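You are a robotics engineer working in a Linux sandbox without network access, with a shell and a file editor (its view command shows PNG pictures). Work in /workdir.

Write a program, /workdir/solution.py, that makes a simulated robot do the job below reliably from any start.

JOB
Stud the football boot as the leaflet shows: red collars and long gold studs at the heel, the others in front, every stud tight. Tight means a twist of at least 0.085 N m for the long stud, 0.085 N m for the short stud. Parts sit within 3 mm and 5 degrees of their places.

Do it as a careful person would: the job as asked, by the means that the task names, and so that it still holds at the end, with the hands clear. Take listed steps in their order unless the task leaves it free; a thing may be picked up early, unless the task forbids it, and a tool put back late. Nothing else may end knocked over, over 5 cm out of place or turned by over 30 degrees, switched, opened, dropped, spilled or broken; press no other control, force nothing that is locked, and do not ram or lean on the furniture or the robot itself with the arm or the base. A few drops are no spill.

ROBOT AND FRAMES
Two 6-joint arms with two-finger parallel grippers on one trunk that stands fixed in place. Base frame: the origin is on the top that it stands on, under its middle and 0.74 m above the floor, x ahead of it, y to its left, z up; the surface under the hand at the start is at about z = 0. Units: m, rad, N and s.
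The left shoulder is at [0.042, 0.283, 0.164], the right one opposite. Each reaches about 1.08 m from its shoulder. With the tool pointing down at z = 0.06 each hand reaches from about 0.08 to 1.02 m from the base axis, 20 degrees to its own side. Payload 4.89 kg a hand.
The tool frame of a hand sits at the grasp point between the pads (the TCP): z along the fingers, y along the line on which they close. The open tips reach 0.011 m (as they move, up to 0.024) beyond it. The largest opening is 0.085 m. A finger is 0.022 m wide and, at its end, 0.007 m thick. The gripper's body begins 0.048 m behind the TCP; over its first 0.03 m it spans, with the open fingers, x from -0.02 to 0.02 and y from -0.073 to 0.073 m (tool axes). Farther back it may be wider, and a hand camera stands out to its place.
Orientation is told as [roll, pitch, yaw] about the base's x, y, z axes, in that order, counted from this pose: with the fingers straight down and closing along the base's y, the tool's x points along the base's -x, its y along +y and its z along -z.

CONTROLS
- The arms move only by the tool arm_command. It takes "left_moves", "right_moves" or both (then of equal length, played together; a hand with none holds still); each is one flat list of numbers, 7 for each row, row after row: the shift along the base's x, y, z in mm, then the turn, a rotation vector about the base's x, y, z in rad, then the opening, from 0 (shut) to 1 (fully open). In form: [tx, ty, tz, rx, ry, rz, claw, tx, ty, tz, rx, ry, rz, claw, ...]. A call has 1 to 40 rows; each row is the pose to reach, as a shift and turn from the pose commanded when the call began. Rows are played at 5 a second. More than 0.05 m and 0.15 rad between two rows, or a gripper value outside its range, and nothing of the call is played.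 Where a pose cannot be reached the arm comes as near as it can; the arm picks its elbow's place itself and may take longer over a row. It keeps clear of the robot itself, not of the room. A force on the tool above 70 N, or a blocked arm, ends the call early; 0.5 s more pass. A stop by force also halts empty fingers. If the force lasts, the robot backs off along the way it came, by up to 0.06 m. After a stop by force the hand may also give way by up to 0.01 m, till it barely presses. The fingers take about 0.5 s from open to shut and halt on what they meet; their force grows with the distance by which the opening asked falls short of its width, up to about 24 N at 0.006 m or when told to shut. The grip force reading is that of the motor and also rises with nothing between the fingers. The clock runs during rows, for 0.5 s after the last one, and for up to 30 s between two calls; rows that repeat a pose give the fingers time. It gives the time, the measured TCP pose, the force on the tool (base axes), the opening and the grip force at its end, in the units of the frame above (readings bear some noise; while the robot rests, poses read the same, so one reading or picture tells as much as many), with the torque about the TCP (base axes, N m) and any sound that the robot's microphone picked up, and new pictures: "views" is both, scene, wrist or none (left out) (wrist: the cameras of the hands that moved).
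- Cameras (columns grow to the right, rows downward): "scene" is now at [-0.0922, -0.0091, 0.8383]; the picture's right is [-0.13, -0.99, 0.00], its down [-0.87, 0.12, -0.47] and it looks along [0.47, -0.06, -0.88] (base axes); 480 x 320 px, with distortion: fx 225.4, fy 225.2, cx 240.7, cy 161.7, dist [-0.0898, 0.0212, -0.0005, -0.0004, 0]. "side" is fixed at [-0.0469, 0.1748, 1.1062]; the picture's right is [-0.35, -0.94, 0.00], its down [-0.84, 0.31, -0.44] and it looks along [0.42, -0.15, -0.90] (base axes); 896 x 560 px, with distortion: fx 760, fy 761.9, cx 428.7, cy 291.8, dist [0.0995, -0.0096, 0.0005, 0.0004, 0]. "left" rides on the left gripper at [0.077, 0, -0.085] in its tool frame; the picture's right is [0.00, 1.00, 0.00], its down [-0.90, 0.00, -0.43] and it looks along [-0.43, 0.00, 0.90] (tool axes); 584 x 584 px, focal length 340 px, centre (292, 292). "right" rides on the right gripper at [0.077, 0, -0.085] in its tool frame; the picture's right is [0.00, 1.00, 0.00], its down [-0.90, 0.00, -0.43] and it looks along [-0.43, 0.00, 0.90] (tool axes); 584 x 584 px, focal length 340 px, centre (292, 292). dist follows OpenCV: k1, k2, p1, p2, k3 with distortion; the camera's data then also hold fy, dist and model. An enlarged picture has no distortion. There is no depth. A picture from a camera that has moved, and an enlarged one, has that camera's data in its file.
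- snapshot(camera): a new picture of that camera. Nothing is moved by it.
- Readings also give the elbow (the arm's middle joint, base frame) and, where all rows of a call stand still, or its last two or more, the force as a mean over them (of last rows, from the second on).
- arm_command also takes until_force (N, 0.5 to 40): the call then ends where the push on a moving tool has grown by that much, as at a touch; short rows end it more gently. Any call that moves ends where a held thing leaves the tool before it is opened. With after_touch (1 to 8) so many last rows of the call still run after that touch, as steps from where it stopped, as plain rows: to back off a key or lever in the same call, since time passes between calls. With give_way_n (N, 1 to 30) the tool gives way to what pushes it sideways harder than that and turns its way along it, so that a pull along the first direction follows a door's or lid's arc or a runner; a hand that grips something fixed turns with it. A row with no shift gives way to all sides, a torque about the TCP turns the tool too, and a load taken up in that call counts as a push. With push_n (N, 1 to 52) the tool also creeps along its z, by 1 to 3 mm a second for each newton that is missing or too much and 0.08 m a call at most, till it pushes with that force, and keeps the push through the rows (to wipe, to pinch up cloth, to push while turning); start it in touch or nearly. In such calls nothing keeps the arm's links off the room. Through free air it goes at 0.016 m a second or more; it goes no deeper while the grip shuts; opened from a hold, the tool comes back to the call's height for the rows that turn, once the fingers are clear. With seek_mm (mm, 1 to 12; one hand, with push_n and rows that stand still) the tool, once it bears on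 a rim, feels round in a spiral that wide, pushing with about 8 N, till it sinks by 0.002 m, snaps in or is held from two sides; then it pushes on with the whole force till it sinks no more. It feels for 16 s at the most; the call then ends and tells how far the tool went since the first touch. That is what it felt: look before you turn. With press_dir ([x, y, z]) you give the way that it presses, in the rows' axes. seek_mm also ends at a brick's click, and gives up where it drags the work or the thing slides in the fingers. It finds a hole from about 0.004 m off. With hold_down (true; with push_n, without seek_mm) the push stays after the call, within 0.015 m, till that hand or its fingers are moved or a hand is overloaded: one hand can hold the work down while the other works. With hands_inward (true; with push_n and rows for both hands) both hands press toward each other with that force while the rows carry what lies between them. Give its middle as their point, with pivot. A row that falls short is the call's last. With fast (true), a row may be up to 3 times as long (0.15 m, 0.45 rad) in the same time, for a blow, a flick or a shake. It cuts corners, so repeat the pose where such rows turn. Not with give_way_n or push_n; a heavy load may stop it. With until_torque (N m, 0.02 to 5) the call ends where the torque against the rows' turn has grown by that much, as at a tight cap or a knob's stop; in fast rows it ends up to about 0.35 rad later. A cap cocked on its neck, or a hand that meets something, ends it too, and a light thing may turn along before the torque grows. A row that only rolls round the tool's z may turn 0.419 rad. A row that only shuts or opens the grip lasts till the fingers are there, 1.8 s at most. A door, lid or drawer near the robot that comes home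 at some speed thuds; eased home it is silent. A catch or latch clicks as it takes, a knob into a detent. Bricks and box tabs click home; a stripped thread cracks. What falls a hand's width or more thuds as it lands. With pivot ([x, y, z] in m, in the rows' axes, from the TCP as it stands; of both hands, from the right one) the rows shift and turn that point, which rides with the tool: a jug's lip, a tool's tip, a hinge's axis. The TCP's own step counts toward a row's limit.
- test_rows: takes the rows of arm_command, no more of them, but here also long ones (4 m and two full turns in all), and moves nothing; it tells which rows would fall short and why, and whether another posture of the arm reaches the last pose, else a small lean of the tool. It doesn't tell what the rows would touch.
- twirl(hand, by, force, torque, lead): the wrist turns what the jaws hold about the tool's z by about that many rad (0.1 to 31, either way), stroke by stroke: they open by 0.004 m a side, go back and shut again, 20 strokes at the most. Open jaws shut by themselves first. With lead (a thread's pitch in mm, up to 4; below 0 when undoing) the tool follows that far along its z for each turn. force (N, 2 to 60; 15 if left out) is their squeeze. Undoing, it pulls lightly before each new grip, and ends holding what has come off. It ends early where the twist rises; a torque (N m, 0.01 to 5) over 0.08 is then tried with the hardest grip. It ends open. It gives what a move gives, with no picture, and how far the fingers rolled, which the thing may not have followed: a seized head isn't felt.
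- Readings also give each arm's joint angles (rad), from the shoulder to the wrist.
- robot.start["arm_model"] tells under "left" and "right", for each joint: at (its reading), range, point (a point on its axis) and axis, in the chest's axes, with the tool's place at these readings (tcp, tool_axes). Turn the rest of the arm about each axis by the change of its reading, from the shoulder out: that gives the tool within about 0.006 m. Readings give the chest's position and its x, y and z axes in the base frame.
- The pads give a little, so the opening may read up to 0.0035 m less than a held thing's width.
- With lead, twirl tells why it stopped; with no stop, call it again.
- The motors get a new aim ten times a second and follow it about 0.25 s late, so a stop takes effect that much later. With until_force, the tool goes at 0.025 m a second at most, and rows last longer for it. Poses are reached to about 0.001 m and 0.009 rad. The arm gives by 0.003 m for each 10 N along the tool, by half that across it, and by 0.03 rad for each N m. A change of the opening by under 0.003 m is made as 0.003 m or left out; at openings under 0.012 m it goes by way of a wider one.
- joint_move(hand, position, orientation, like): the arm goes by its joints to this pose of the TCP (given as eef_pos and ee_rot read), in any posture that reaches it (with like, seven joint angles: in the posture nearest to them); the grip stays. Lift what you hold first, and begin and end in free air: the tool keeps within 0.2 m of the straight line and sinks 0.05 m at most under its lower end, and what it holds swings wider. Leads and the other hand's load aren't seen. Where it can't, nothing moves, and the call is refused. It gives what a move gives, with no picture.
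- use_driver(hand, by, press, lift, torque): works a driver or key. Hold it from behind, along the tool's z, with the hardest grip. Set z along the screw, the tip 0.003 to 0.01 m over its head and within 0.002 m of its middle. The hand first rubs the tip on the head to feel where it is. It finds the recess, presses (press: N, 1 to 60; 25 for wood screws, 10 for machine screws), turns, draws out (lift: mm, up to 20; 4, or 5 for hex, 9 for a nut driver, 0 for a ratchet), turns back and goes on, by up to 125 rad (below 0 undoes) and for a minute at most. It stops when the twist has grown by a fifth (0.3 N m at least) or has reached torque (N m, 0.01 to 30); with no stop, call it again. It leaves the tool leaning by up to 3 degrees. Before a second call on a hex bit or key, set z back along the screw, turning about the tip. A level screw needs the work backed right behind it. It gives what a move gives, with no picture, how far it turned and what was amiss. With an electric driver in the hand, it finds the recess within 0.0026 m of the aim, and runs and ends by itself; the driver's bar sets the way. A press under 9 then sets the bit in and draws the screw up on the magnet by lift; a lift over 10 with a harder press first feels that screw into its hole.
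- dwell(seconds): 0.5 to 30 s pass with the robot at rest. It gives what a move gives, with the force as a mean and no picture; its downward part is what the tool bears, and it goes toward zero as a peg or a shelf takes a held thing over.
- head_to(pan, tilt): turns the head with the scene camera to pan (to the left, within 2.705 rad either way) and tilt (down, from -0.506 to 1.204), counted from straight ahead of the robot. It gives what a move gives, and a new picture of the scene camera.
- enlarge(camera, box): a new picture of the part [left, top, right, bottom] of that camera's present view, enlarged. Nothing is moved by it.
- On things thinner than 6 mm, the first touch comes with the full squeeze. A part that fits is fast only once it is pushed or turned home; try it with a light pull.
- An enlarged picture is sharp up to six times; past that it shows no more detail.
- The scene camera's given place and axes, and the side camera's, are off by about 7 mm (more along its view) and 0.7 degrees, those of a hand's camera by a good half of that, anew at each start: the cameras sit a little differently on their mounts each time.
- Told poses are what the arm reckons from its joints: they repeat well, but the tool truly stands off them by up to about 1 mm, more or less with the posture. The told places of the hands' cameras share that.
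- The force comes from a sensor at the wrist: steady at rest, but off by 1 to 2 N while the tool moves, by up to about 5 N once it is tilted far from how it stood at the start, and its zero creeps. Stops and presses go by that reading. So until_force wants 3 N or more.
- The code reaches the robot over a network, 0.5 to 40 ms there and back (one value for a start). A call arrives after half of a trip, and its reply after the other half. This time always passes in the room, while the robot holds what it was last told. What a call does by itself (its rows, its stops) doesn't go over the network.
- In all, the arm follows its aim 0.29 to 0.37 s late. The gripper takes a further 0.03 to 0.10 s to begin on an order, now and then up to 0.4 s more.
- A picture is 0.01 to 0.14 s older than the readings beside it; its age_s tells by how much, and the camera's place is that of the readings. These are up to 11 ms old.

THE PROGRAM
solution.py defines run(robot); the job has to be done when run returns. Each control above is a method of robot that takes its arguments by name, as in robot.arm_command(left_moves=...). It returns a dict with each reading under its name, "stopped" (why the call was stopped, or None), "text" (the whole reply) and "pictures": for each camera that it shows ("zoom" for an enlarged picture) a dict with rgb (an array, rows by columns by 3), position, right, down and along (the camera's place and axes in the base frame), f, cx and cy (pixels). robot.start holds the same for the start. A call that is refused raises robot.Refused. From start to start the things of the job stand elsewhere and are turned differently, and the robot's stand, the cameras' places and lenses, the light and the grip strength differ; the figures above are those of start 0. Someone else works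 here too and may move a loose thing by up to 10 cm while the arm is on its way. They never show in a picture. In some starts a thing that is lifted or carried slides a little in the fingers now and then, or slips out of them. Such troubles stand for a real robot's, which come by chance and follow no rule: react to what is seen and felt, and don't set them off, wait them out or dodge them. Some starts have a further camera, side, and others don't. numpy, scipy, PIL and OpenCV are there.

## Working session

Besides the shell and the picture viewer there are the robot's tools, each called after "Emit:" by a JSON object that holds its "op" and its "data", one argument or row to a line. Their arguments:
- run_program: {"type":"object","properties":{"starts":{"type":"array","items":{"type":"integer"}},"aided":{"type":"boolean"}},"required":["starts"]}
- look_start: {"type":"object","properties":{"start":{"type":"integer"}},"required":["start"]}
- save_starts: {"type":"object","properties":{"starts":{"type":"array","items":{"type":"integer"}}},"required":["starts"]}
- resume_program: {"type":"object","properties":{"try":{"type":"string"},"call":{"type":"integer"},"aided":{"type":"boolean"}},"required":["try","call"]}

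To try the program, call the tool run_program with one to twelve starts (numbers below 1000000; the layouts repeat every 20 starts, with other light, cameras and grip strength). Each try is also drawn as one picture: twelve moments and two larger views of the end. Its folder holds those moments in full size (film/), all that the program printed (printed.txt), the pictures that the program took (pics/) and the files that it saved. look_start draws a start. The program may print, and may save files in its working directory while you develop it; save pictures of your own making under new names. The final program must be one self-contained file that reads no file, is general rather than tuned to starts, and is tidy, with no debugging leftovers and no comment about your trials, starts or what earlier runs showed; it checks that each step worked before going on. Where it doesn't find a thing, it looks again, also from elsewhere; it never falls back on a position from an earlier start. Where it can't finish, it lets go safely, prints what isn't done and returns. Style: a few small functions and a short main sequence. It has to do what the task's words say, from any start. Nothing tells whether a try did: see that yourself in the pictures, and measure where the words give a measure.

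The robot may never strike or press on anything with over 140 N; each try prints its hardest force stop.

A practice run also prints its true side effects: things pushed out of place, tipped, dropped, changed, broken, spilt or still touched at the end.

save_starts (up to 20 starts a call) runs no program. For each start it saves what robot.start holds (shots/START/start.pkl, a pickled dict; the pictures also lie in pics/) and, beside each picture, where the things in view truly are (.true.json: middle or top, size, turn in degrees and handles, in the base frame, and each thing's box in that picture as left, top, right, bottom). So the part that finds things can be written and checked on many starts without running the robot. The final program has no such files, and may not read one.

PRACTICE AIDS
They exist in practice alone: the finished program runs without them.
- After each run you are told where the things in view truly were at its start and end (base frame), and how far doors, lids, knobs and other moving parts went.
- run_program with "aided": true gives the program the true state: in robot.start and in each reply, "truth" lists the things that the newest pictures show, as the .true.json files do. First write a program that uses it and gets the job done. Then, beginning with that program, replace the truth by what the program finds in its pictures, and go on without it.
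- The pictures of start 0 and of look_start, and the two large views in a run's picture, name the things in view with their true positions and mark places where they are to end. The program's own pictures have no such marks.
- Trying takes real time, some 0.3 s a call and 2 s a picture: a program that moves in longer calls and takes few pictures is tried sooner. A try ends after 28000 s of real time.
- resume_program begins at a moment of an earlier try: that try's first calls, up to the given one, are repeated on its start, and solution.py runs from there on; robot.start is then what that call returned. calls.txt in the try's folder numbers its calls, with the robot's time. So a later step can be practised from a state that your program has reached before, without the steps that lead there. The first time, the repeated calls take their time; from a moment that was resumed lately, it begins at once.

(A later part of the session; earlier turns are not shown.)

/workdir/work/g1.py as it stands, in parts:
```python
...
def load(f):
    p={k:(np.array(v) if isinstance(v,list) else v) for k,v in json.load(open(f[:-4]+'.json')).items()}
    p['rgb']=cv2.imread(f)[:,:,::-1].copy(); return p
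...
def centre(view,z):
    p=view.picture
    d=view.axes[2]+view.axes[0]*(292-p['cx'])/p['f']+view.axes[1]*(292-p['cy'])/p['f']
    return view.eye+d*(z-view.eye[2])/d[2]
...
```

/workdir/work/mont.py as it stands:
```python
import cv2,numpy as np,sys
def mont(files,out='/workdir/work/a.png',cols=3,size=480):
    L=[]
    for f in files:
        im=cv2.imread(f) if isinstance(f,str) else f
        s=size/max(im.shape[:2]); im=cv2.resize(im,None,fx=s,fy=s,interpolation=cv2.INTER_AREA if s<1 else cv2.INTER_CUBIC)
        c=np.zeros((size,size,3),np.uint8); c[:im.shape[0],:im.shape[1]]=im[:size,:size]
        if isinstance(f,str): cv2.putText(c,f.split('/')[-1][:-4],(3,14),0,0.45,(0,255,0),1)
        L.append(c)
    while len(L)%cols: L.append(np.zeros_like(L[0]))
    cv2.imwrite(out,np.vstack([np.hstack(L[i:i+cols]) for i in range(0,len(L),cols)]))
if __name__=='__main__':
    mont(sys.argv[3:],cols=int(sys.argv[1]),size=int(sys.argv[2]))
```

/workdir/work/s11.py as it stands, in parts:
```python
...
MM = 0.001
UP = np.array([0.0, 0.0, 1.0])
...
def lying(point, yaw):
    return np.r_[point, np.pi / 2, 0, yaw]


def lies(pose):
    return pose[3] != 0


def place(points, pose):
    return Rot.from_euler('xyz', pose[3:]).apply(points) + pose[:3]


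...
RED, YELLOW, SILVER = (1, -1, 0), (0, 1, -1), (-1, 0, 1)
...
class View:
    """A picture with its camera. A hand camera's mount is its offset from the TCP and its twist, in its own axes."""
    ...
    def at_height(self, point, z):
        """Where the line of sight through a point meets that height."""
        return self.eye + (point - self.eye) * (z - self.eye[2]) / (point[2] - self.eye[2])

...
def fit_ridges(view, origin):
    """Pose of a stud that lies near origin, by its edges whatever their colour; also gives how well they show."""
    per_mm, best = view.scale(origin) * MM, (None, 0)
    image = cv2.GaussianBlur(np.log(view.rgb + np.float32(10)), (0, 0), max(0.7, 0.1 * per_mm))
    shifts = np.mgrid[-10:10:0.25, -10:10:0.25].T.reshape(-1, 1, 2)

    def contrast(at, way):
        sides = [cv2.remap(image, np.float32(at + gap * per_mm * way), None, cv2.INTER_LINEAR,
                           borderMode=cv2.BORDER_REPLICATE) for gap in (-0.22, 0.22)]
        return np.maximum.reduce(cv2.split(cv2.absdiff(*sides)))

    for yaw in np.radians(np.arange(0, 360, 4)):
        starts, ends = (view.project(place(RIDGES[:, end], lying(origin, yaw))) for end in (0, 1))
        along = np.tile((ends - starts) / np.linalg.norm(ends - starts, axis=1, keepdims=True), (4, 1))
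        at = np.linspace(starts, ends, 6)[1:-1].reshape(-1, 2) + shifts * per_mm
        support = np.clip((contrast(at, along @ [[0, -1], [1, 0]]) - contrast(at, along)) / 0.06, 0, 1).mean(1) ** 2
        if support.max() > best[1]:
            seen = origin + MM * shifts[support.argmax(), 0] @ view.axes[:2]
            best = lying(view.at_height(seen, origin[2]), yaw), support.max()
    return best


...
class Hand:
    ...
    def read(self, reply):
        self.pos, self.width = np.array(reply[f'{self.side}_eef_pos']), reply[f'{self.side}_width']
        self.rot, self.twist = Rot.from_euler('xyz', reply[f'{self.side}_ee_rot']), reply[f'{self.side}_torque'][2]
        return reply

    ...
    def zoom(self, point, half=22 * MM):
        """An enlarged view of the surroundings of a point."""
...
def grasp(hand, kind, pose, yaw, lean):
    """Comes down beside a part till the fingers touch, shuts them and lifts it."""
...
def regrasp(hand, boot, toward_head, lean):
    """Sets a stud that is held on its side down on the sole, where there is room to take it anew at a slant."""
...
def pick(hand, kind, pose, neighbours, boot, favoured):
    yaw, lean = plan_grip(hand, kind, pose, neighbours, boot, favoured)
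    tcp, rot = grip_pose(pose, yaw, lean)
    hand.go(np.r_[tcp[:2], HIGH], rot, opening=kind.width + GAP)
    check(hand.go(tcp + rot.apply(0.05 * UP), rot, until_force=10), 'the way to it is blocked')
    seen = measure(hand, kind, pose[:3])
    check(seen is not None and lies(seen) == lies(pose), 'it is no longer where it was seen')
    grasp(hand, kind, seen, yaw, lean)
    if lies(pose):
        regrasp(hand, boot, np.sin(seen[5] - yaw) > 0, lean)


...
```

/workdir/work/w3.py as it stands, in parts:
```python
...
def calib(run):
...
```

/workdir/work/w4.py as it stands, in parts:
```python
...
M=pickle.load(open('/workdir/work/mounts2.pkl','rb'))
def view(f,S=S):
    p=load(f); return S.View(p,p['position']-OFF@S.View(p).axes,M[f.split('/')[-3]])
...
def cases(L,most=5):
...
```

Emit:
{"op": "run_program", "data": {
  "starts": [1,5,7,8,12,16],
  "aided": true
}}

```text
start 1: the program ran to its end; ended at 632 s after 392 calls; force stops 0; side effects: none; picture: runs/064_start1/film.png
truly, at the start (base frame, m): football boot middle [0.352, 0.093, 0.086], turned -82.0 degrees; red stud collar middle [0.348, 0.377, 0.014], turned -171.0 degrees; red stud collar middle [0.324, 0.275, 0.014], turned -49.0 degrees; yellow stud collar middle [0.305, 0.375, 0.014], turned -90.0 degrees; yellow stud collar middle [0.305, 0.33, 0.014], turned -90.0 degrees; yellow stud collar middle [0.365, 0.33, 0.014], turned -90.0 degrees; yellow stud collar middle [0.365, 0.285, 0.014], turned -90.0 degrees; long stud middle [0.309, -0.192, 0.025], turned -88.0 degrees; long stud middle [0.371, -0.235, 0.025], turned -88.0 degrees; short stud middle [0.308, -0.147, 0.023], turned -88.0 degrees; short stud middle [0.368, -0.145, 0.023], turned -88.0 degrees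; short stud middle [0.369, -0.19, 0.023], turned -88.0 degrees; short stud middle [0.311, -0.237, 0.023], turned -88.0 degrees; boot leaflet middle [0.57, 0.38, 0.133], turned -91.0 degrees; stud board middle [0.339, -0.191, 0.01], turned -88.0 degrees; collar board middle [0.335, 0.33, 0.005], turned -90.0 degrees
truly, at the end (base frame, m): football boot middle [0.352, 0.093, 0.086], turned -82.0 degrees; red stud collar middle [0.348, 0.377, 0.014], turned -171.0 degrees; red stud collar middle [0.318, 0.187, 0.17], turned -109.0 degrees; yellow stud collar middle [0.385, 0.068, 0.17], turned -90.0 degrees; yellow stud collar middle [0.295, 0.277, 0.014], turned -105.0 degrees; yellow stud collar middle [0.365, 0.33, 0.014], turned -90.0 degrees; yellow stud collar middle [0.327, 0.059, 0.17], turned -97.0 degrees; long stud middle [0.272, -0.286, 0.007], turned -151.0 degrees; long stud middle [0.371, -0.235, 0.025], turned -88.0 degrees; short stud middle [0.308, -0.147, 0.023], turned -88.0 degrees; short stud middle [0.365, -0.047, 0.007], turned 62.0 degrees; short stud middle [0.369, -0.19, 0.023], turned -88.0 degrees; short stud middle [0.385, 0.067, 0.181], turned 21.0 degrees
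-0.287, 0.007], 90, -150.0)]
long stud for socket 2: it slipped out
   m [ 0.271 -0.28   0.02 ] [ 0.274 -0.291  0.007  1.571  0.     3.665] 0.79
   m [ 0.274 -0.291  0.007] [ 0.274 -0.291  0.007  1.571  0.     3.661] 0.79
long stud for socket 2: the fingers came down on something
   m [ 0.271 -0.276  0.02 ] [ 0.274 -0.29   0.007  1.571  0.     3.665] 0.78
   m [ 0.274 -0.29   0.007] [ 0.275 -0.291  0.007  1.571  0.     3.662] 0.82
long stud for socket 2: the fingers came down on something
   m [ 0.272 -0.281  0.02 ] [ 0.274 -0.291  0.007  1.571  0.     3.663] 0.76
   m [ 0.274 -0.291  0.007] [ 0.274 -0.291  0.007  1.571  0.     3.66 ] 0.82
long stud for socket 2: the fingers came down on something
   m [ 0.27  -0.278  0.02 ] [ 0.274 -0.29   0.007  1.571  0.     3.665] 0.85
   m [ 0.274 -0.29   0.007] [ 0.274 -0.291  0.007  1.571  0.     3.662] 0.81
long stud for socket 2: the fingers came down on something
   m [ 0.273 -0.275  0.02 ] [ 0.274 -0.29   0.007  1.571  0.     3.668] 0.78
   m [ 0.274 -0.29   0.007] [ 0.274 -0.291  0.007  1.571  0.     3.662] 0.82
long stud for socket 2: the fingers came down on something
Not done: the long stud for socket 2.
yellow collar for socket 4: it is not between the fingers
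DROP ('short stud', 2) ('way', -0.2, 0) at [ 0.303 -0.303  0.249] [([0.288, -0.331, 0.007], 90, 87.0)]
short stud for socket 3: it slipped out
   m [ 0.283 -0.325  0.02 ] [ 0.29  -0.331  0.007  1.571  0.     4.677] 0.49
   m [ 0.29  -0.331  0.007] [ 0.29  -0.331  0.007  1.571  0.     4.677] 0.39
   regrasp False 0.08
   started
Not done: the short stud for socket 3.
DROP ('short stud', 3) ('way', 0.2, 0) at [ 0.364 -0.097  0.221] [([0.365, -0.047, 0.007], 90, 62.0)]
short stud for socket 4: it slipped out
   m [ 0.359 -0.056  0.02 ] [ 0.362 -0.044  0.007  1.571  0.     0.419] 0.56
short stud for socket 4: the way to it is blocked
   m [ 0.36  -0.053  0.02 ] [ 0.358 -0.053  0.02   0.     0.    -0.054] 0.61
   m [ 0.358 -0.053  0.02 ] [ 0.364 -0.045  0.007  1.571  0.     0.419] 0.28
short stud for socket 4: it is no longer where it was seen
   m [ 0.36  -0.057  0.02 ] [ 0.362 -0.045  0.007  1.571  0.     0.419] 0.53
short stud for socket 4: the way to it is blocked
   m [ 0.358 -0.054  0.02 ] [ 0.362 -0.044  0.007  1.571  0.     0.489] 0.57
short stud for socket 4: the way to it is blocked
   m [ 0.36  -0.051  0.02 ] [ 0.363 -0.044  0.007  1.571  0.     0.489] 0.54
short stud for socket 4: the way to it is blocked
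Not done: the short stud for socket 4.

start 5: the program ran to its end; ended at 591 s after 451 calls; force stops 0; side effects: none; picture: runs/064_start5/film.png
truly, at the start (base frame, m): football boot middle [0.208, 0.033, 0.086], turned -128.0 degrees; red stud collar middle [0.265, 0.325, 0.014], turned -90.0 degrees; red stud collar middle [0.205, 0.235, 0.014], turned -90.0 degrees; yellow stud collar middle [0.194, 0.344, 0.014], turned -47.0 degrees; yellow stud collar middle [0.205, 0.28, 0.014], turned -90.0 degrees; yellow stud collar middle [0.265, 0.28, 0.014], turned -90.0 degrees; yellow stud collar middle [0.263, 0.219, 0.014], turned -94.0 degrees; long stud middle [0.211, -0.238, 0.025], turned -90.0 degrees; long stud middle [0.271, -0.283, 0.025], turned -90.0 degrees; short stud middle [0.211, -0.193, 0.023], turned -90.0 degrees; short stud middle [0.271, -0.193, 0.023], turned -90.0 degrees; short stud middle [0.271, -0.238, 0.023], turned -90.0 degrees; short stud middle [0.211, -0.283, 0.023], turned -90.0 degrees; boot leaflet middle [0.464, 0.374, 0.133], turned -90.0 degrees
truly, at the end (base frame, m): football boot middle [0.208, 0.033, 0.086], turned -128.0 degrees; red stud collar middle [0.252, 0.124, 0.17], turned -68.0 degrees; red stud collar middle [0.205, 0.235, 0.014], turned -90.0 degrees; yellow stud collar middle [0.194, 0.344, 0.014], turned -47.0 degrees; yellow stud collar middle [0.213, -0.008, 0.17], turned -101.0 degrees; yellow stud collar middle [0.168, 0.027, 0.17], turned -89.0 degrees; yellow stud collar middle [0.263, 0.219, 0.014], turned -94.0 degrees; long stud middle [0.212, -0.353, 0.007], turned 85.0 degrees; long stud middle [0.271, -0.283, 0.025], turned -90.0 degrees; short stud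 middle [0.231, 0.052, 0.172], turned 118.0 degrees; short stud middle [0.271, -0.193, 0.023], turned -90.0 degrees; short stud middle [0.271, -0.238, 0.023], turned -90.0 degrees; short stud middle [0.127, -0.252, 0.007], turned 29.0 degrees
DROP ('long stud', 1) ('way', -0.35, 0) at [ 0.212 -0.333  0.258] [([0.212, -0.353, 0.007], 90, 85.0)]
long stud for socket 2: it slipped out
   m [ 0.215 -0.351  0.02 ] [ 0.211 -0.349  0.007  1.571  0.     0.115] 0.76
long stud for socket 2: it is out of reach
   m [ 0.215 -0.348  0.02 ] [ 0.211 -0.349  0.007  1.571  0.     0.125] 0.68
long stud for socket 2: it is out of reach
   m [ 0.216 -0.358  0.02 ] [ 0.211 -0.347  0.007  1.571  0.     0.12 ] 0.76
long stud for socket 2: it is out of reach
   m [ 0.214 -0.35   0.02 ] [ 0.211 -0.349  0.007  1.571  0.     0.12 ] 0.74
long stud for socket 2: it is out of reach
   m [ 0.216 -0.346  0.02 ] [ 0.211 -0.349  0.007  1.571  0.     0.122] 0.79
long stud for socket 2: it is out of reach
Not done: the long stud for socket 2.
DROP ('short stud', 2) ('way', -0.2, 0) at [ 0.212 -0.239  0.248] [([0.201, -0.22, 0.027], 90, 97.0)]
short stud for socket 3: it slipped out
   m [ 0.197 -0.22   0.02 ] [ 0.2   -0.218  0.007  1.571  0.     4.677] 0.32
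   m [ 0.2   -0.218  0.007] [ 0.195 -0.22   0.027  1.571  0.     1.536] 0.36
   regrasp True 0.08
short stud for socket 3: its thread did not catch
short stud for socket 3: none is in sight
short stud for socket 3: none is in sight
short stud for socket 3: none is in sight
short stud for socket 3: none is in sight
Not done: the short stud for socket 3.
DROP ('short stud', 3) ('way', 0.2, 0) at [ 0.211 -0.22   0.22 ] [([0.231, 0.052, 0.172], 90, 118.0)]
short stud for socket 4: it slipped out
short stud for socket 4: none is in sight
short stud for socket 4: none is in sight
short stud for socket 4: none is in sight
short stud for socket 4: none is in sight
short stud for socket 4: none is in sight
Not done: the short stud for socket 4.

start 7: the program ran to its end; ended at 514 s after 353 calls; force stops 0; side effects: none; picture: runs/064_start7/film.png
truly, at the start (base frame, m): football boot middle [0.357, 0.09, 0.086], turned -1.0 degrees; red stud collar middle [0.364, 0.301, 0.014], turned -89.0 degrees; red stud collar middle [0.305, 0.21, 0.014], turned -89.0 degrees; yellow stud collar middle [0.312, 0.304, 0.014], turned 56.0 degrees; yellow stud collar middle [0.305, 0.255, 0.014], turned -89.0 degrees; yellow stud collar middle [0.365, 0.256, 0.014], turned -89.0 degrees; yellow stud collar middle [0.365, 0.211, 0.014], turned -89.0 degrees; long stud middle [0.296, -0.219, 0.025], turned -90.0 degrees; long stud middle [0.356, -0.264, 0.025], turned -90.0 degrees; short stud middle [0.297, -0.174, 0.023], turned -90.0 degrees; short stud middle [0.357, -0.174, 0.023], turned -90.0 degrees; short stud middle [0.356, -0.219, 0.023], turned -90.0 degrees; short stud middle [0.296, -0.264, 0.023], turned -90.0 degrees; boot leaflet middle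 [0.568, 0.398, 0.133], turned -92.0 degrees; stud board middle [0.326, -0.219, 0.01], turned -90.0 degrees
truly, at the end (base frame, m): football boot middle [0.357, 0.09, 0.086], turned -1.0 degrees; red stud collar middle [0.258, 0.071, 0.17], turned -89.0 degrees; red stud collar middle [0.305, 0.21, 0.014], turned -89.0 degrees; yellow stud collar middle [0.312, 0.304, 0.014], turned 56.0 degrees; yellow stud collar middle [0.387, 0.119, 0.17], turned -89.0 degrees; yellow stud collar middle [0.386, 0.061, 0.17], turned -89.0 degrees; yellow stud collar middle [0.365, 0.211, 0.014], turned -89.0 degrees; long stud middle [0.296, -0.219, 0.025], turned -90.0 degrees; long stud middle [0.352, -0.425, 0.013], turned 129.0 degrees; short stud middle [0.297, -0.174, 0.023], turned -90.0 degrees; short stud middle [0.388, 0.118, 0.181], turned -99.0 degrees; short stud middle [0.386, 0.06, 0.181], turned 173.0 degrees; short stud middle [0.296, -0.264, 0.023], turned -90.0 degrees
DROP ('long stud', 1) ('way', -0.35, 0) at [ 0.355 -0.387  0.26 ] [([0.352, -0.425, 0.013], 156, 123.0)]
long stud for socket 2: it slipped out
long stud for socket 2: none is in sight
long stud for socket 2: none is in sight
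long stud for socket 2: none is in sight
long stud for socket 2: none is in sight
long stud for socket 2: none is in sight
Not done: the long stud for socket 2.
DROP ('short stud', 2) ('way', -0.2, 0) at [ 0.357 -0.227  0.249] [([0.341, -0.356, 0.007], 90, -90.0)]
short stud for socket 3: it slipped out
   m [ 0.336 -0.347  0.02 ] [ 0.341 -0.359  0.007  1.571  0.     3.142] 0.43
   m [ 0.341 -0.359  0.007] [ 0.341 -0.359  0.007  1.571  0.     3.142] 0.25
   regrasp True 0.0
   started
Not done: the short stud for socket 3.
DROP ('short stud', 3) ('way', 0.2, 0) at [ 0.356 -0.157  0.221] [([0.357, -0.157, 0.031], 0, -90.0)]
short stud for socket 4: it slipped out
   m [ 0.358 -0.157  0.02 ] [ 0.357 -0.157  0.028  0.     0.    -0.003] 1.0
   m [ 0.357 -0.157  0.028] [ 0.357 -0.157  0.028  0.     0.    -0.001] 1.0
   started
Not done: the short stud for socket 4.

start 8: the program ran to its end; ended at 596 s after 354 calls; force stops 0; side effects: none; picture: runs/064_start8/film.png
truly, at the start (base frame, m): football boot middle [0.308, 0.009, 0.086], turned 167.0 degrees; red stud collar middle [0.349, 0.283, 0.014], turned -108.0 degrees; red stud collar middle [0.315, 0.185, 0.014], turned 159.0 degrees; yellow stud collar middle [0.303, 0.267, 0.014], turned -91.0 degrees; yellow stud collar middle [0.302, 0.222, 0.014], turned -91.0 degrees; yellow stud collar middle [0.362, 0.221, 0.014], turned -91.0 degrees; yellow stud collar middle [0.361, 0.176, 0.014], turned -91.0 degrees; long stud middle [0.305, -0.268, 0.025], turned -90.0 degrees; long stud middle [0.364, -0.314, 0.025], turned -90.0 degrees; short stud middle [0.305, -0.223, 0.023], turned -90.0 degrees; short stud middle [0.365, -0.224, 0.023], turned -90.0 degrees; short stud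 middle [0.365, -0.269, 0.023], turned -90.0 degrees; short stud middle [0.304, -0.313, 0.023], turned -90.0 degrees; boot leaflet middle [0.571, 0.339, 0.133], turned -90.0 degrees; collar board middle [0.332, 0.221, 0.005], turned -91.0 degrees; stud board middle [0.335, -0.269, 0.01], turned -90.0 degrees
truly, at the end (base frame, m): football boot middle [0.308, 0.009, 0.086], turned 167.0 degrees; red stud collar middle [0.349, 0.283, 0.014], turned -108.0 degrees; red stud collar middle [0.407, 0.008, 0.17], turned 144.0 degrees; yellow stud collar middle [0.284, 0.044, 0.17], turned -91.0 degrees; yellow stud collar middle [0.272, -0.013, 0.17], turned -91.0 degrees; yellow stud collar middle [0.362, 0.221, 0.014], turned -91.0 degrees; yellow stud collar middle [0.361, 0.176, 0.014], turned -91.0 degrees; long stud middle [0.324, -0.358, 0.007], turned -78.0 degrees; long stud middle [0.364, -0.314, 0.025], turned -90.0 degrees; short stud middle [0.305, -0.223, 0.023], turned -90.0 degrees; short stud middle [0.285, 0.044, 0.181], turned 51.0 degrees; short stud middle [0.365, -0.269, 0.023], turned -90.0 degrees; short stud middle [0.272, -0.013, 0.181], turned -162.0 degrees
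DROP ('long stud', 1) ('way', -0.35, 0) at [ 0.303 -0.365  0.259] [([0.324, -0.358, 0.007], 90, -78.0)]
long stud for socket 2: it slipped out
   m [ 0.323 -0.353  0.02 ] [ 0.319 -0.359  0.007  1.571  0.     1.77 ] 0.74
   m [ 0.319 -0.359  0.007] [ 0.319 -0.359  0.007  1.571  0.     1.788] 0.85
long stud for socket 2: the fingers came down on something
   m [ 0.324 -0.349  0.02 ] [ 0.319 -0.359  0.007  1.571  0.     1.787] 0.58
   m [ 0.319 -0.359  0.007] [ 0.319 -0.358  0.007  1.571  0.     1.785] 0.83
long stud for socket 2: the fingers came down on something
   m [ 0.324 -0.354  0.02 ] [ 0.32  -0.358  0.007  1.571  0.     1.784] 0.71
   m [ 0.32  -0.358  0.007] [ 0.319 -0.358  0.007  1.571  0.     1.787] 0.85
long stud for socket 2: the fingers came down on something
   m [ 0.324 -0.351  0.02 ] [ 0.319 -0.358  0.007  1.571  0.     1.778] 0.74
   m [ 0.319 -0.358  0.007] [ 0.319 -0.359  0.007  1.571  0.     1.787] 0.79
long stud for socket 2: the fingers came down on something
   m [ 0.324 -0.348  0.02 ] [ 0.319 -0.359  0.007  1.571  0.     1.787] 0.68
   m [ 0.319 -0.359  0.007] [ 0.32  -0.358  0.007  1.571  0.     1.789] 0.86
long stud for socket 2: the fingers came down on something
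Not done: the long stud for socket 2.
DROP ('short stud', 2) ('way', -0.2, 0) at [ 0.303 -0.378  0.249] [([0.331, -0.414, 0.007], 90, -69.0)]
short stud for socket 3: it slipped out
   m [ 0.325 -0.409  0.02 ] [ 0.333 -0.413  0.007  1.571  0.     5.096] 0.5
   m [ 0.333 -0.413  0.007] [ 0.333 -0.414  0.007  1.571  0.     5.096] 0.33
   regrasp False 0.0
   started
Not done: the short stud for socket 3.
DROP ('short stud', 3) ('way', 0.2, 0) at [ 0.354 -0.177  0.221] [([0.294, -0.169, 0.007], 90, -136.0)]
short stud for socket 4: it slipped out
   m [ 0.293 -0.176  0.02 ] [ 0.291 -0.172  0.027  1.571  0.     0.559] 0.36
   m [ 0.291 -0.172  0.027] [ 0.293 -0.167  0.007  1.571  0.     0.559] 0.17
   regrasp False 0.0
   started
Not done: the short stud for socket 4.

start 12: the program ran to its end; ended at 500 s after 322 calls; force stops 0; side effects: none; picture: runs/064_start12/film.png
truly, at the start (base frame, m): football boot middle [0.305, 0.008, 0.086], turned -77.0 degrees; red stud collar middle [0.322, 0.298, 0.014], turned -100.0 degrees; red stud collar middle [0.248, 0.219, 0.014], turned -100.0 degrees; yellow stud collar middle [0.263, 0.308, 0.014], turned -100.0 degrees; yellow stud collar middle [0.255, 0.263, 0.014], turned -100.0 degrees; yellow stud collar middle [0.315, 0.253, 0.014], turned -100.0 degrees; yellow stud collar middle [0.307, 0.209, 0.014], turned -100.0 degrees; long stud middle [0.25, -0.233, 0.025], turned -90.0 degrees; long stud middle [0.31, -0.278, 0.025], turned -90.0 degrees; short stud middle [0.25, -0.188, 0.023], turned -90.0 degrees; short stud middle [0.31, -0.188, 0.023], turned -90.0 degrees; short stud middle [0.31, -0.233, 0.023], turned -90.0 degrees; short stud middle [0.25, -0.278, 0.023], turned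 -90.0 degrees; boot leaflet middle [0.495, 0.382, 0.133], turned -91.0 degrees; stud board middle [0.28, -0.233, 0.01], turned -90.0 degrees; yellow duster middle [0.371, -0.478, 0.022], its own corners [[0.342, -0.524, 0.001], [0.256, -0.465, 0.001], [0.408, -0.506, 0.052], [0.43, -0.561, 0.001]], 20% lying open
truly, at the end (base frame, m): football boot middle [0.305, 0.007, 0.086], turned -77.0 degrees; red stud collar middle [0.322, 0.298, 0.014], turned -100.0 degrees; red stud collar middle [0.262, 0.098, 0.17], turned -84.0 degrees; yellow stud collar middle [0.34, -0.016, 0.17], turned -102.0 degrees; yellow stud collar middle [0.284, -0.029, 0.17], turned -108.0 degrees; yellow stud collar middle [0.315, 0.253, 0.014], turned -100.0 degrees; yellow stud collar middle [0.307, 0.209, 0.014], turned -100.0 degrees; long stud middle [0.251, -0.233, 0.025], turned -87.0 degrees; long stud middle [0.262, 0.098, 0.183], turned -159.0 degrees; short stud middle [0.34, -0.015, 0.181], turned -105.0 degrees; short stud middle [0.31, -0.188, 0.023], turned -90.0 degrees; short stud middle [0.31, -0.233, 0.023], turned -90.0 degrees; short stud middle [0.284, -0.029, 0.181], turned 173.0 degrees
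DROP ('long stud', 1) ('way', -0.35, 0) at [ 0.31  -0.378  0.259] [([0.358, -0.36, 0.007], 90, -45.0)]
long stud for socket 2: it slipped out
   m [ 0.351 -0.356  0.02 ] [ 0.361 -0.356  0.007  1.571  0.     5.5  ] 0.78
   m [ 0.361 -0.356  0.007] [ 0.361 -0.356  0.007  1.571  0.     5.506] 0.78
   regrasp False 0.0
   started
Not done: the long stud for socket 2.
DROP ('short stud', 2) ('way', -0.2, 0) at [ 0.24  -0.226  0.249] [([0.136, -0.056, 0.007], 90, -141.0)]
short stud for socket 3: it slipped out
   m [ 0.142 -0.069  0.02 ] [ 0.137 -0.053  0.007  1.571  0.     6.213] 0.43
   m [ 0.137 -0.053  0.007] [ 0.137 -0.053  0.007  1.571  0.     6.213] 0.38
   regrasp False 0.0
   started
Not done: the short stud for socket 3.
DROP ('short stud', 3) ('way', 0.2, 0) at [ 0.261 -0.22   0.22 ] [([0.261, -0.221, 0.031], 0, -90.0)]
short stud for socket 4: it slipped out
   m [ 0.26 -0.22  0.02] [ 0.261 -0.221  0.028  0.     0.     0.001] 1.0
   m [ 0.261 -0.221  0.028] [ 0.261 -0.22   0.028  0.     0.    -0.001] 1.0
   started
Not done: the short stud for socket 4.

start 16: the program ran to its end; ended at 546 s after 352 calls; force stops 0; side effects: none; picture: runs/064_start16/film.png
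truly, at the start (base frame, m): football boot middle [0.295, -0.061, 0.086], turned -3.0 degrees; red stud collar middle [0.315, 0.325, 0.014], turned -90.0 degrees; red stud collar middle [0.255, 0.235, 0.014], turned -90.0 degrees; yellow stud collar middle [0.255, 0.325, 0.014], turned -90.0 degrees; yellow stud collar middle [0.236, 0.288, 0.014], turned -154.0 degrees; yellow stud collar middle [0.315, 0.28, 0.014], turned -90.0 degrees; yellow stud collar middle [0.315, 0.235, 0.014], turned -90.0 degrees; long stud middle [0.247, -0.216, 0.025], turned -90.0 degrees; long stud middle [0.307, -0.261, 0.025], turned -90.0 degrees; short stud middle [0.247, -0.171, 0.023], turned -90.0 degrees; short stud middle [0.307, -0.171, 0.023], turned -90.0 degrees; short stud middle [0.307, -0.216, 0.023], turned -90.0 degrees; short stud middle [0.247, -0.261, 0.023], turned -90.0 degrees; boot leaflet middle [0.505, 0.314, 0.133], turned -96.0 degrees; collar board middle [0.285, 0.28, 0.005], turned -90.0 degrees
truly, at the end (base frame, m): football boot middle [0.295, -0.061, 0.086], turned -3.0 degrees; red stud collar middle [0.315, 0.325, 0.014], turned -90.0 degrees; red stud collar middle [0.195, -0.077, 0.17], turned -109.0 degrees; yellow stud collar middle [0.255, 0.325, 0.014], turned -90.0 degrees; yellow stud collar middle [0.236, 0.288, 0.014], turned -154.0 degrees; yellow stud collar middle [0.326, -0.033, 0.17], turned -90.0 degrees; yellow stud collar middle [0.324, -0.091, 0.17], turned -106.0 degrees; long stud middle [0.196, -0.077, 0.183], turned 172.0 degrees; long stud middle [0.307, -0.261, 0.025], turned -90.0 degrees; short stud middle [0.326, -0.033, 0.181], turned 113.0 degrees; short stud middle [0.328, -0.168, 0.031], turned -96.0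 degrees; short stud middle [0.307, -0.216, 0.023], turned -90.0 degrees; short stud middle [0.246, -0.26, 0.023], turned -110.0 degrees
DROP ('long stud', 1) ('way', -0.35, 0) at [ 0.231 -0.27   0.258] [([0.231, -0.27, 0.033], 0, -94.0)]
long stud for socket 2: it slipped out
   m [ 0.231 -0.269  0.02 ] [ 0.231 -0.27   0.028  0.     0.    -0.071] 0.96
   m [ 0.231 -0.27   0.028] [ 0.232 -0.269  0.028  0.     0.    -0.076] 0.97
   started
Not done: the long stud for socket 2.
DROP ('short stud', 2) ('way', -0.2, 0) at [ 0.238 -0.192  0.248] [([0.238, -0.192, 0.031], 0, -150.0)]
short stud for socket 3: it slipped out
   m [ 0.237 -0.189  0.02 ] [ 0.238 -0.188  0.02   0.     0.    -0.001] 0.76
   m [ 0.238 -0.188  0.02 ] [ 0.239 -0.191  0.028  0.     0.     0.   ] 1.0
   started
Not done: the short stud for socket 3.
DROP ('short stud', 3) ('way', 0.2, 0) at [ 0.305 -0.148  0.219] [([0.327, -0.168, 0.031], 180, -96.0)]
short stud for socket 4: it slipped out
   m [ 0.328 -0.166  0.02 ] [ 0.328 -0.166  0.02   0.     0.    -0.101] 1.0
   m [ 0.328 -0.166  0.02 ] [ 0.326 -0.169  0.028  0.     0.    -0.103] 0.71
short stud for socket 4: it is not between the fingers
   m [ 0.328 -0.165  0.02 ] [ 0.328 -0.166  0.02   0.     0.    -0.106] 1.0
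   m [ 0.328 -0.166  0.02 ] [ 0.33  -0.164  0.02   0.     0.    -0.079] 0.65
short stud for socket 4: its thread did not catch
short stud for socket 4: its thread did not catch
   m [ 0.329 -0.166  0.02 ] [ 0.33  -0.166  0.02   0.     0.    -0.098] 1.0
   m [ 0.33  -0.166  0.02 ] [ 0.327 -0.169  0.028  0.     0.    -0.102] 0.71
short stud for socket 4: it is not between the fingers
   m [ 0.33  -0.167  0.02 ] [ 0.33  -0.167  0.02   0.     0.    -0.096] 1.0
   m [ 0.33  -0.167  0.02 ] [ 0.331 -0.164  0.02   0.     0.    -0.069] 0.67
short stud for socket 4: it is not between the fingers
Not done: the short stud for socket 4.
```

```bash
cd /workdir; cp work/s9.py solution.py
```

```text
(no output)
```

```bash
cd /workdir; python3 - <<'Q'
import glob,json,sys,numpy as np
sys.path.insert(0,'work')
from g1 import load, centre
import s11 as S
for f in sorted(glob.glob('runs/064_start5/pics/*zoom.png')):
    v=S.View(load(f)); c=centre(v,.03)
    if np.linalg.norm(c[:2]-(0.2,-0.22))<0.025 or (int(f.split('/')[-1][:3])>290): print(f[-12:],v.eye.round(3),c.round(3))
Q
```

```text
100_zoom.png [ 0.252 -0.216  0.384] [ 0.213 -0.236  0.03 ]
105_zoom.png [ 0.144 -0.237  0.184] [ 0.207 -0.237  0.03 ]
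109_zoom.png [ 0.141 -0.237  0.136] [ 0.202 -0.237  0.03 ]
277_zoom.png [ 0.259 -0.247  0.384] [ 0.199 -0.22   0.03 ]
282_zoom.png [ 0.128 -0.215  0.165] [ 0.19  -0.217  0.03 ]
307_zoom.png [ 0.368 -0.101  0.253] [-0.023  0.133  0.03 ]
335_zoom.png [ 0.176 -0.021  0.445] [0.305 0.215 0.03 ]
336_zoom.png [ 0.176 -0.021  0.445] [0.173 0.077 0.03 ]
337_zoom.png [ 0.176 -0.021  0.445] [0.261 0.184 0.03 ]
338_zoom.png [ 0.176 -0.021  0.445] [0.139 0.046 0.03 ]
368_zoom.png [0.175 0.088 0.444] [0.308 0.165 0.03 ]
385_zoom.png [ 0.252 -0.216  0.385] [ 0.213 -0.282  0.03 ]
390_zoom.png [ 0.183 -0.33   0.19 ] [ 0.208 -0.285  0.03 ]
394_zoom.png [ 0.18  -0.336  0.142] [ 0.207 -0.288  0.03 ]
412_zoom.png [0.157 0.004 0.444] [0.313 0.204 0.03 ]
413_zoom.png [0.157 0.004 0.444] [0.269 0.175 0.03 ]
414_zoom.png [0.157 0.004 0.444] [0.178 0.066 0.03 ]
444_zoom.png [ 0.174 -0.022  0.444] [0.306 0.215 0.03 ]
445_zoom.png [ 0.174 -0.022  0.444] [0.174 0.077 0.03 ]
446_zoom.png [ 0.174 -0.022  0.444] [0.261 0.183 0.03 ]
447_zoom.png [ 0.174 -0.022  0.444] [0.139 0.046 0.03 ]
477_zoom.png [0.175 0.088 0.444] [0.307 0.164 0.03 ]
```

```bash
cd /workdir; P=runs/064_start5/pics; python3 work/mont.py 3 430 $P/277_zoom.png $P/282_zoom.png $P/307_zoom.png $(ls $P/33[0-4]_right.png | head -1) $P/336_zoom.png $P/337_zoom.png
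```

```text
(no output)
```

View /workdir/work/a.png

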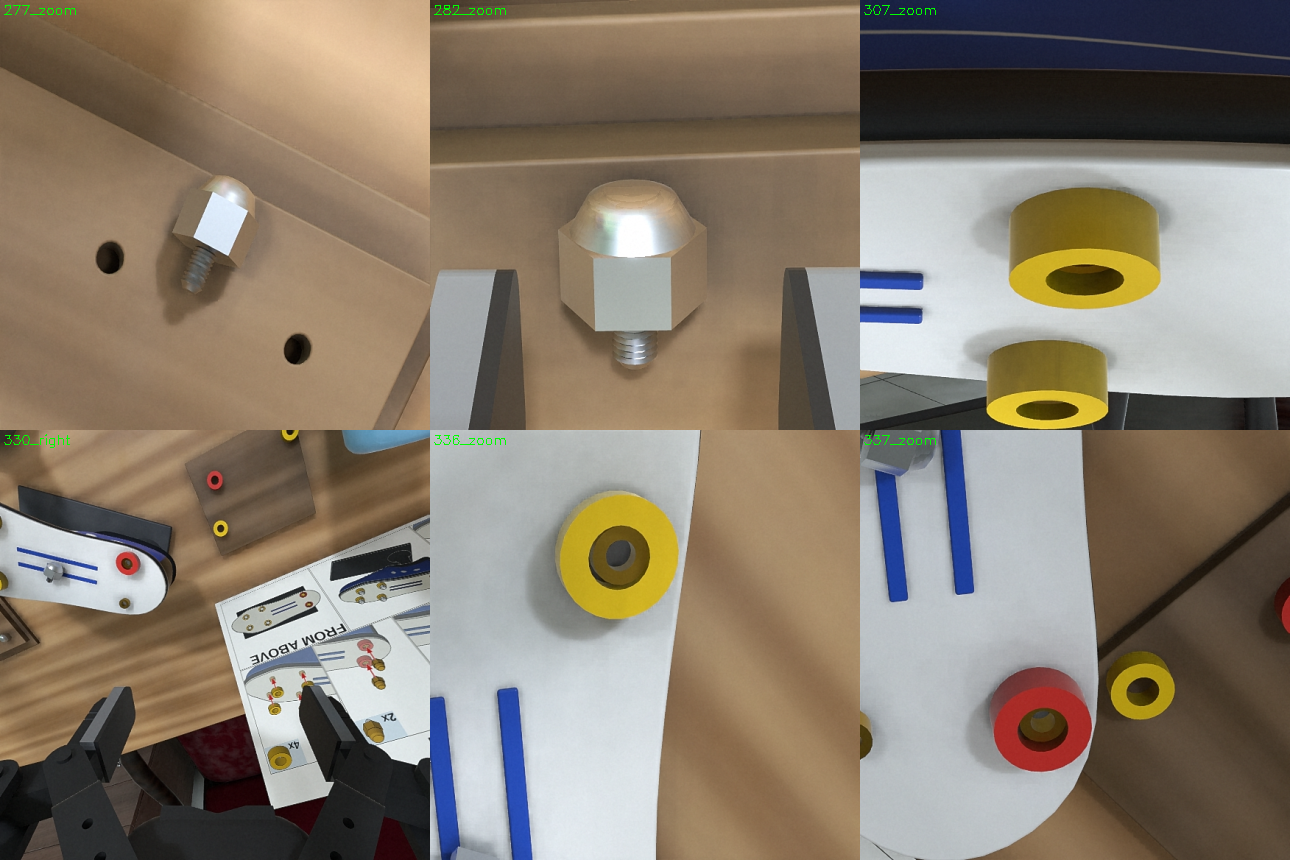

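```bash
cd /workdir/work; sed 's/np.mgrid\[-10:10:0.25, -10:10:0.25\]/np.mgrid[-15:15:0.3, -15:15:0.3]/' s11.py > s12.py; diff s11.py s12.py; cat > x1.py <<'Q'
import sys; sys.path.insert(0,'/workdir/work')
import numpy as np, s11, s12, time
import w4
from w4 import view, cases, SILVER, M
from w3 import calib
from multiprocessing import Pool
M['064_start5']=calib('064_start5')[1]
def job(a):
    f,pt,zs=a; out=[]
    for S in (s11,s12):
        v=view(f,S); t=time.time()
        R=[S.fit_ridges(v,v.at_height(np.array(pt),z)) for z in zs]
        out.append([(int(p[2]*1e3),(p[:2]*1e3).round().tolist(),round(float(p[5]),2),round(float(s),2)) for p,s in R])
    return f[-22:],out,round(time.time()-t,1)
J=[('/workdir/runs/064_start5/pics/277_zoom.png',(.197,-.22,.02),(.027,.007)),('/workdir/runs/064_start5/pics/282_zoom.png',(.2,-.218,.007),(.027,.007))]
J+=[(f,np.array(t)+(.002,-.002,.006),(.027,.007)) for f,t,h in cases(SILVER,2)]
for r in Pool(4).map(job,J):
    a,b=[max(o,key=lambda q:q[3]) for o in r[1]]
    print(r[0],a,b,r[2], '' if a[0]==b[0] and abs(a[2]-b[2])<.15 else 'DIFF')
Q
python3 x1.py
```

```text
211c211
<     shifts = np.mgrid[-10:10:0.25, -10:10:0.25].T.reshape(-1, 1, 2)
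---
>     shifts = np.mgrid[-15:15:0.3, -15:15:0.3].T.reshape(-1, 1, 2)
art5/pics/277_zoom.png (26, [202.0, -220.0], 4.68, 0.65) (26, [202.0, -221.0], 4.68, 0.59) 11.5 
art5/pics/282_zoom.png (26, [194.0, -220.0], 1.54, 0.56) (26, [203.0, -220.0], 4.68, 0.67) 12.2 DIFF
art3/pics/370_zoom.png (7, [356.0, -326.0], 3.49, 0.72) (7, [356.0, -326.0], 3.49, 0.72) 11.6 
art3/pics/373_zoom.png (6, [356.0, -326.0], 3.49, 0.73) (6, [356.0, -325.0], 3.49, 0.7) 11.6 
art3/pics/381_zoom.png (7, [356.0, -326.0], 3.49, 0.77) (7, [356.0, -326.0], 3.49, 0.76) 11.6 
art3/pics/385_zoom.png (7, [356.0, -326.0], 3.49, 0.67) (7, [356.0, -326.0], 3.49, 0.64) 12.9 
art3/pics/408_zoom.png (7, [356.0, -326.0], 3.49, 0.66) (7, [356.0, -326.0], 3.49, 0.68) 11.5 
art3/pics/432_zoom.png (6, [356.0, -325.0], 3.56, 0.74) (6, [356.0, -325.0], 3.56, 0.87) 12.2 
art3/pics/455_zoom.png (7, [356.0, -326.0], 3.49, 0.79) (6, [356.0, -326.0], 3.49, 0.73) 12.1 DIFF
art3/pics/520_zoom.png (7, [248.0, -70.0], 0.35, 0.75) (7, [248.0, -70.0], 0.35, 0.72) 11.4 
art3/pics/523_zoom.png (7, [248.0, -70.0], 0.35, 0.72) (7, [248.0, -70.0], 0.35, 0.72) 11.4 
art5/pics/431_zoom.png (7, [204.0, -360.0], 2.79, 0.67) (7, [204.0, -360.0], 2.79, 0.69) 12.0 
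art5/pics/434_zoom.png (6, [204.0, -360.0], 2.79, 0.57) (6, [204.0, -360.0], 2.79, 0.57) 11.3 
art5/pics/543_zoom.png (6, [269.0, -39.0], 0.7, 0.75) (6, [269.0, -39.0], 0.7, 0.8) 11.9 
art5/pics/558_zoom.png (7, [269.0, -38.0], 0.7, 0.8) (7, [269.0, -38.0], 0.7, 0.69) 11.2 
art5/pics/547_zoom.png (7, [276.0, -46.0], 3.84, 0.65) (7, [276.0, -45.0], 3.84, 0.62) 11.8 
art5/pics/562_zoom.png (7, [276.0, -45.0], 3.84, 0.63) (7, [270.0, -39.0], 0.7, 0.56) 11.8 DIFF
art5/pics/577_zoom.png (7, [276.0, -45.0], 3.84, 0.62) (7, [276.0, -45.0], 3.84, 0.64) 11.7 
art5/pics/591_zoom.png (7, [276.0, -46.0], 3.84, 0.63) (7, [276.0, -46.0], 3.84, 0.6) 11.6 
art9/pics/378_zoom.png (7, [271.0, -446.0], 5.93, 0.74) (6, [271.0, -446.0], 5.93, 0.73) 11.6 DIFF
art9/pics/383_zoom.png (7, [271.0, -446.0], 5.93, 0.65) (7, [271.0, -446.0], 5.93, 0.61) 11.3 
art9/pics/523_zoom.png (6, [147.0, -186.0], 2.86, 0.58) (7, [147.0, -186.0], 2.86, 0.58) 11.4 DIFF
art9/pics/545_zoom.png (7, [147.0, -186.0], 2.86, 0.58) (7, [147.0, -186.0], 2.79, 0.61) 11.4 
0507/pics/469_zoom.png (6, [270.0, -27.0], 0.84, 0.71) (6, [270.0, -27.0], 0.84, 0.67) 11.0 
0507/pics/482_zoom.png (7, [270.0, -27.0], 0.84, 0.73) (7, [270.0, -27.0], 0.84, 0.74) 5.2 
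0507/pics/473_zoom.png (7, [270.0, -27.0], 0.77, 0.75) (7, [270.0, -27.0], 0.77, 0.7) 5.8 
0507/pics/568_zoom.png (7, [270.0, -27.0], 0.84, 0.73) (7, [270.0, -27.0], 0.84, 0.75) 6.1 
```

```bash
cd /workdir; P=runs/039_start5/pics; python3 work/mont.py 3 400 $P/543_zoom.png $P/558_zoom.png $P/547_zoom.png $P/562_zoom.png $P/577_zoom.png $P/591_zoom.png; for n in 543 547; do cat $P/${n}_zoom.json; echo; done
```

```text
{"position": [0.2591, -0.2473, 0.3843], "right": [-0.388, 0.9217, 0.0021], "down": [0.8329, 0.3497, 0.4291], "along": [0.3947, 0.1682, -0.9033], "f": 2023.2, "cx": -661.5, "cy": 727.0, "age_s": 0.028}
{"position": [0.3411, -0.1395, 0.1659], "right": [-0.757, -0.6534, -0.0033], "down": [-0.5063, 0.5833, 0.6351], "along": [-0.4131, 0.4824, -0.7724], "f": 2023.2, "cx": 280.1, "cy": 309.9, "age_s": 0.022}
```

View /workdir/work/a.png

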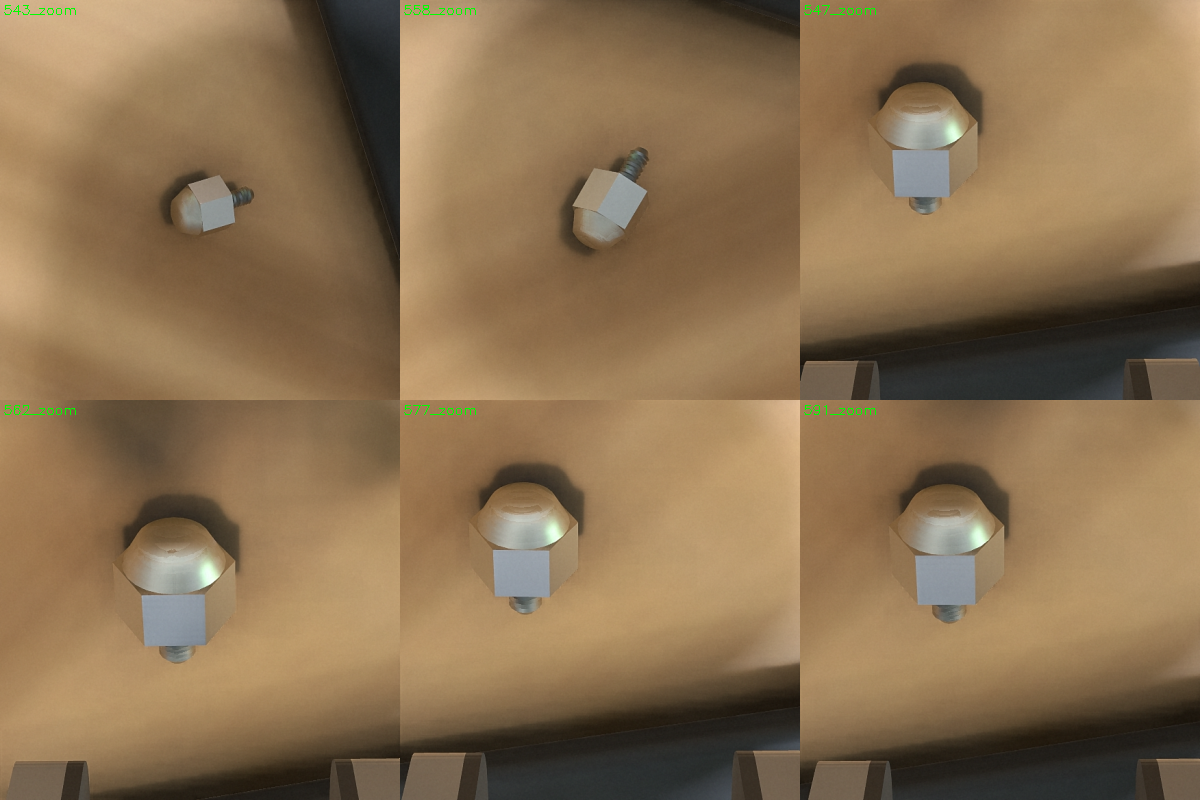

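```bash
cd /workdir; python3 - <<'Q'
s=open('work/s11.py').read()
def sub(a,b):
    global s
    assert s.count(a)==1,(s.count(a),a)
    s=s.replace(a,b)
sub('''    grasp(hand, kind, seen, yaw, lean)
    if lies(pose):
        regrasp(hand, boot, np.sin(seen[5] - yaw) > 0, lean)
''','''    if lies(pose) and np.cos(seen[5] - pose[5]) < 0:    # from close by, the head can hide which end has the shank
        seen = lying(place(8.6 * MM * UP, seen), seen[5] + np.pi)
    grasp(hand, kind, seen, yaw, lean)
    if lies(pose):
        regrasp(hand, boot, np.sin(pose[5] - yaw) > 0, lean)
''')
open('work/s12.py','w').write(s)
Q
awk 'length>120' work/s12.py; cp work/s12.py solution.py; python3 -c "
import sys; sys.path.insert(0,'work')
import s12 as S, numpy as np
p=S.lying([.194,-.22,.027],1.54); print(S.lying(S.place(8.6*S.MM*S.UP,p),p[5]+np.pi).round(4))"
```

```text
[ 0.2026 -0.2203  0.027   1.5708  0.      4.6816]
```

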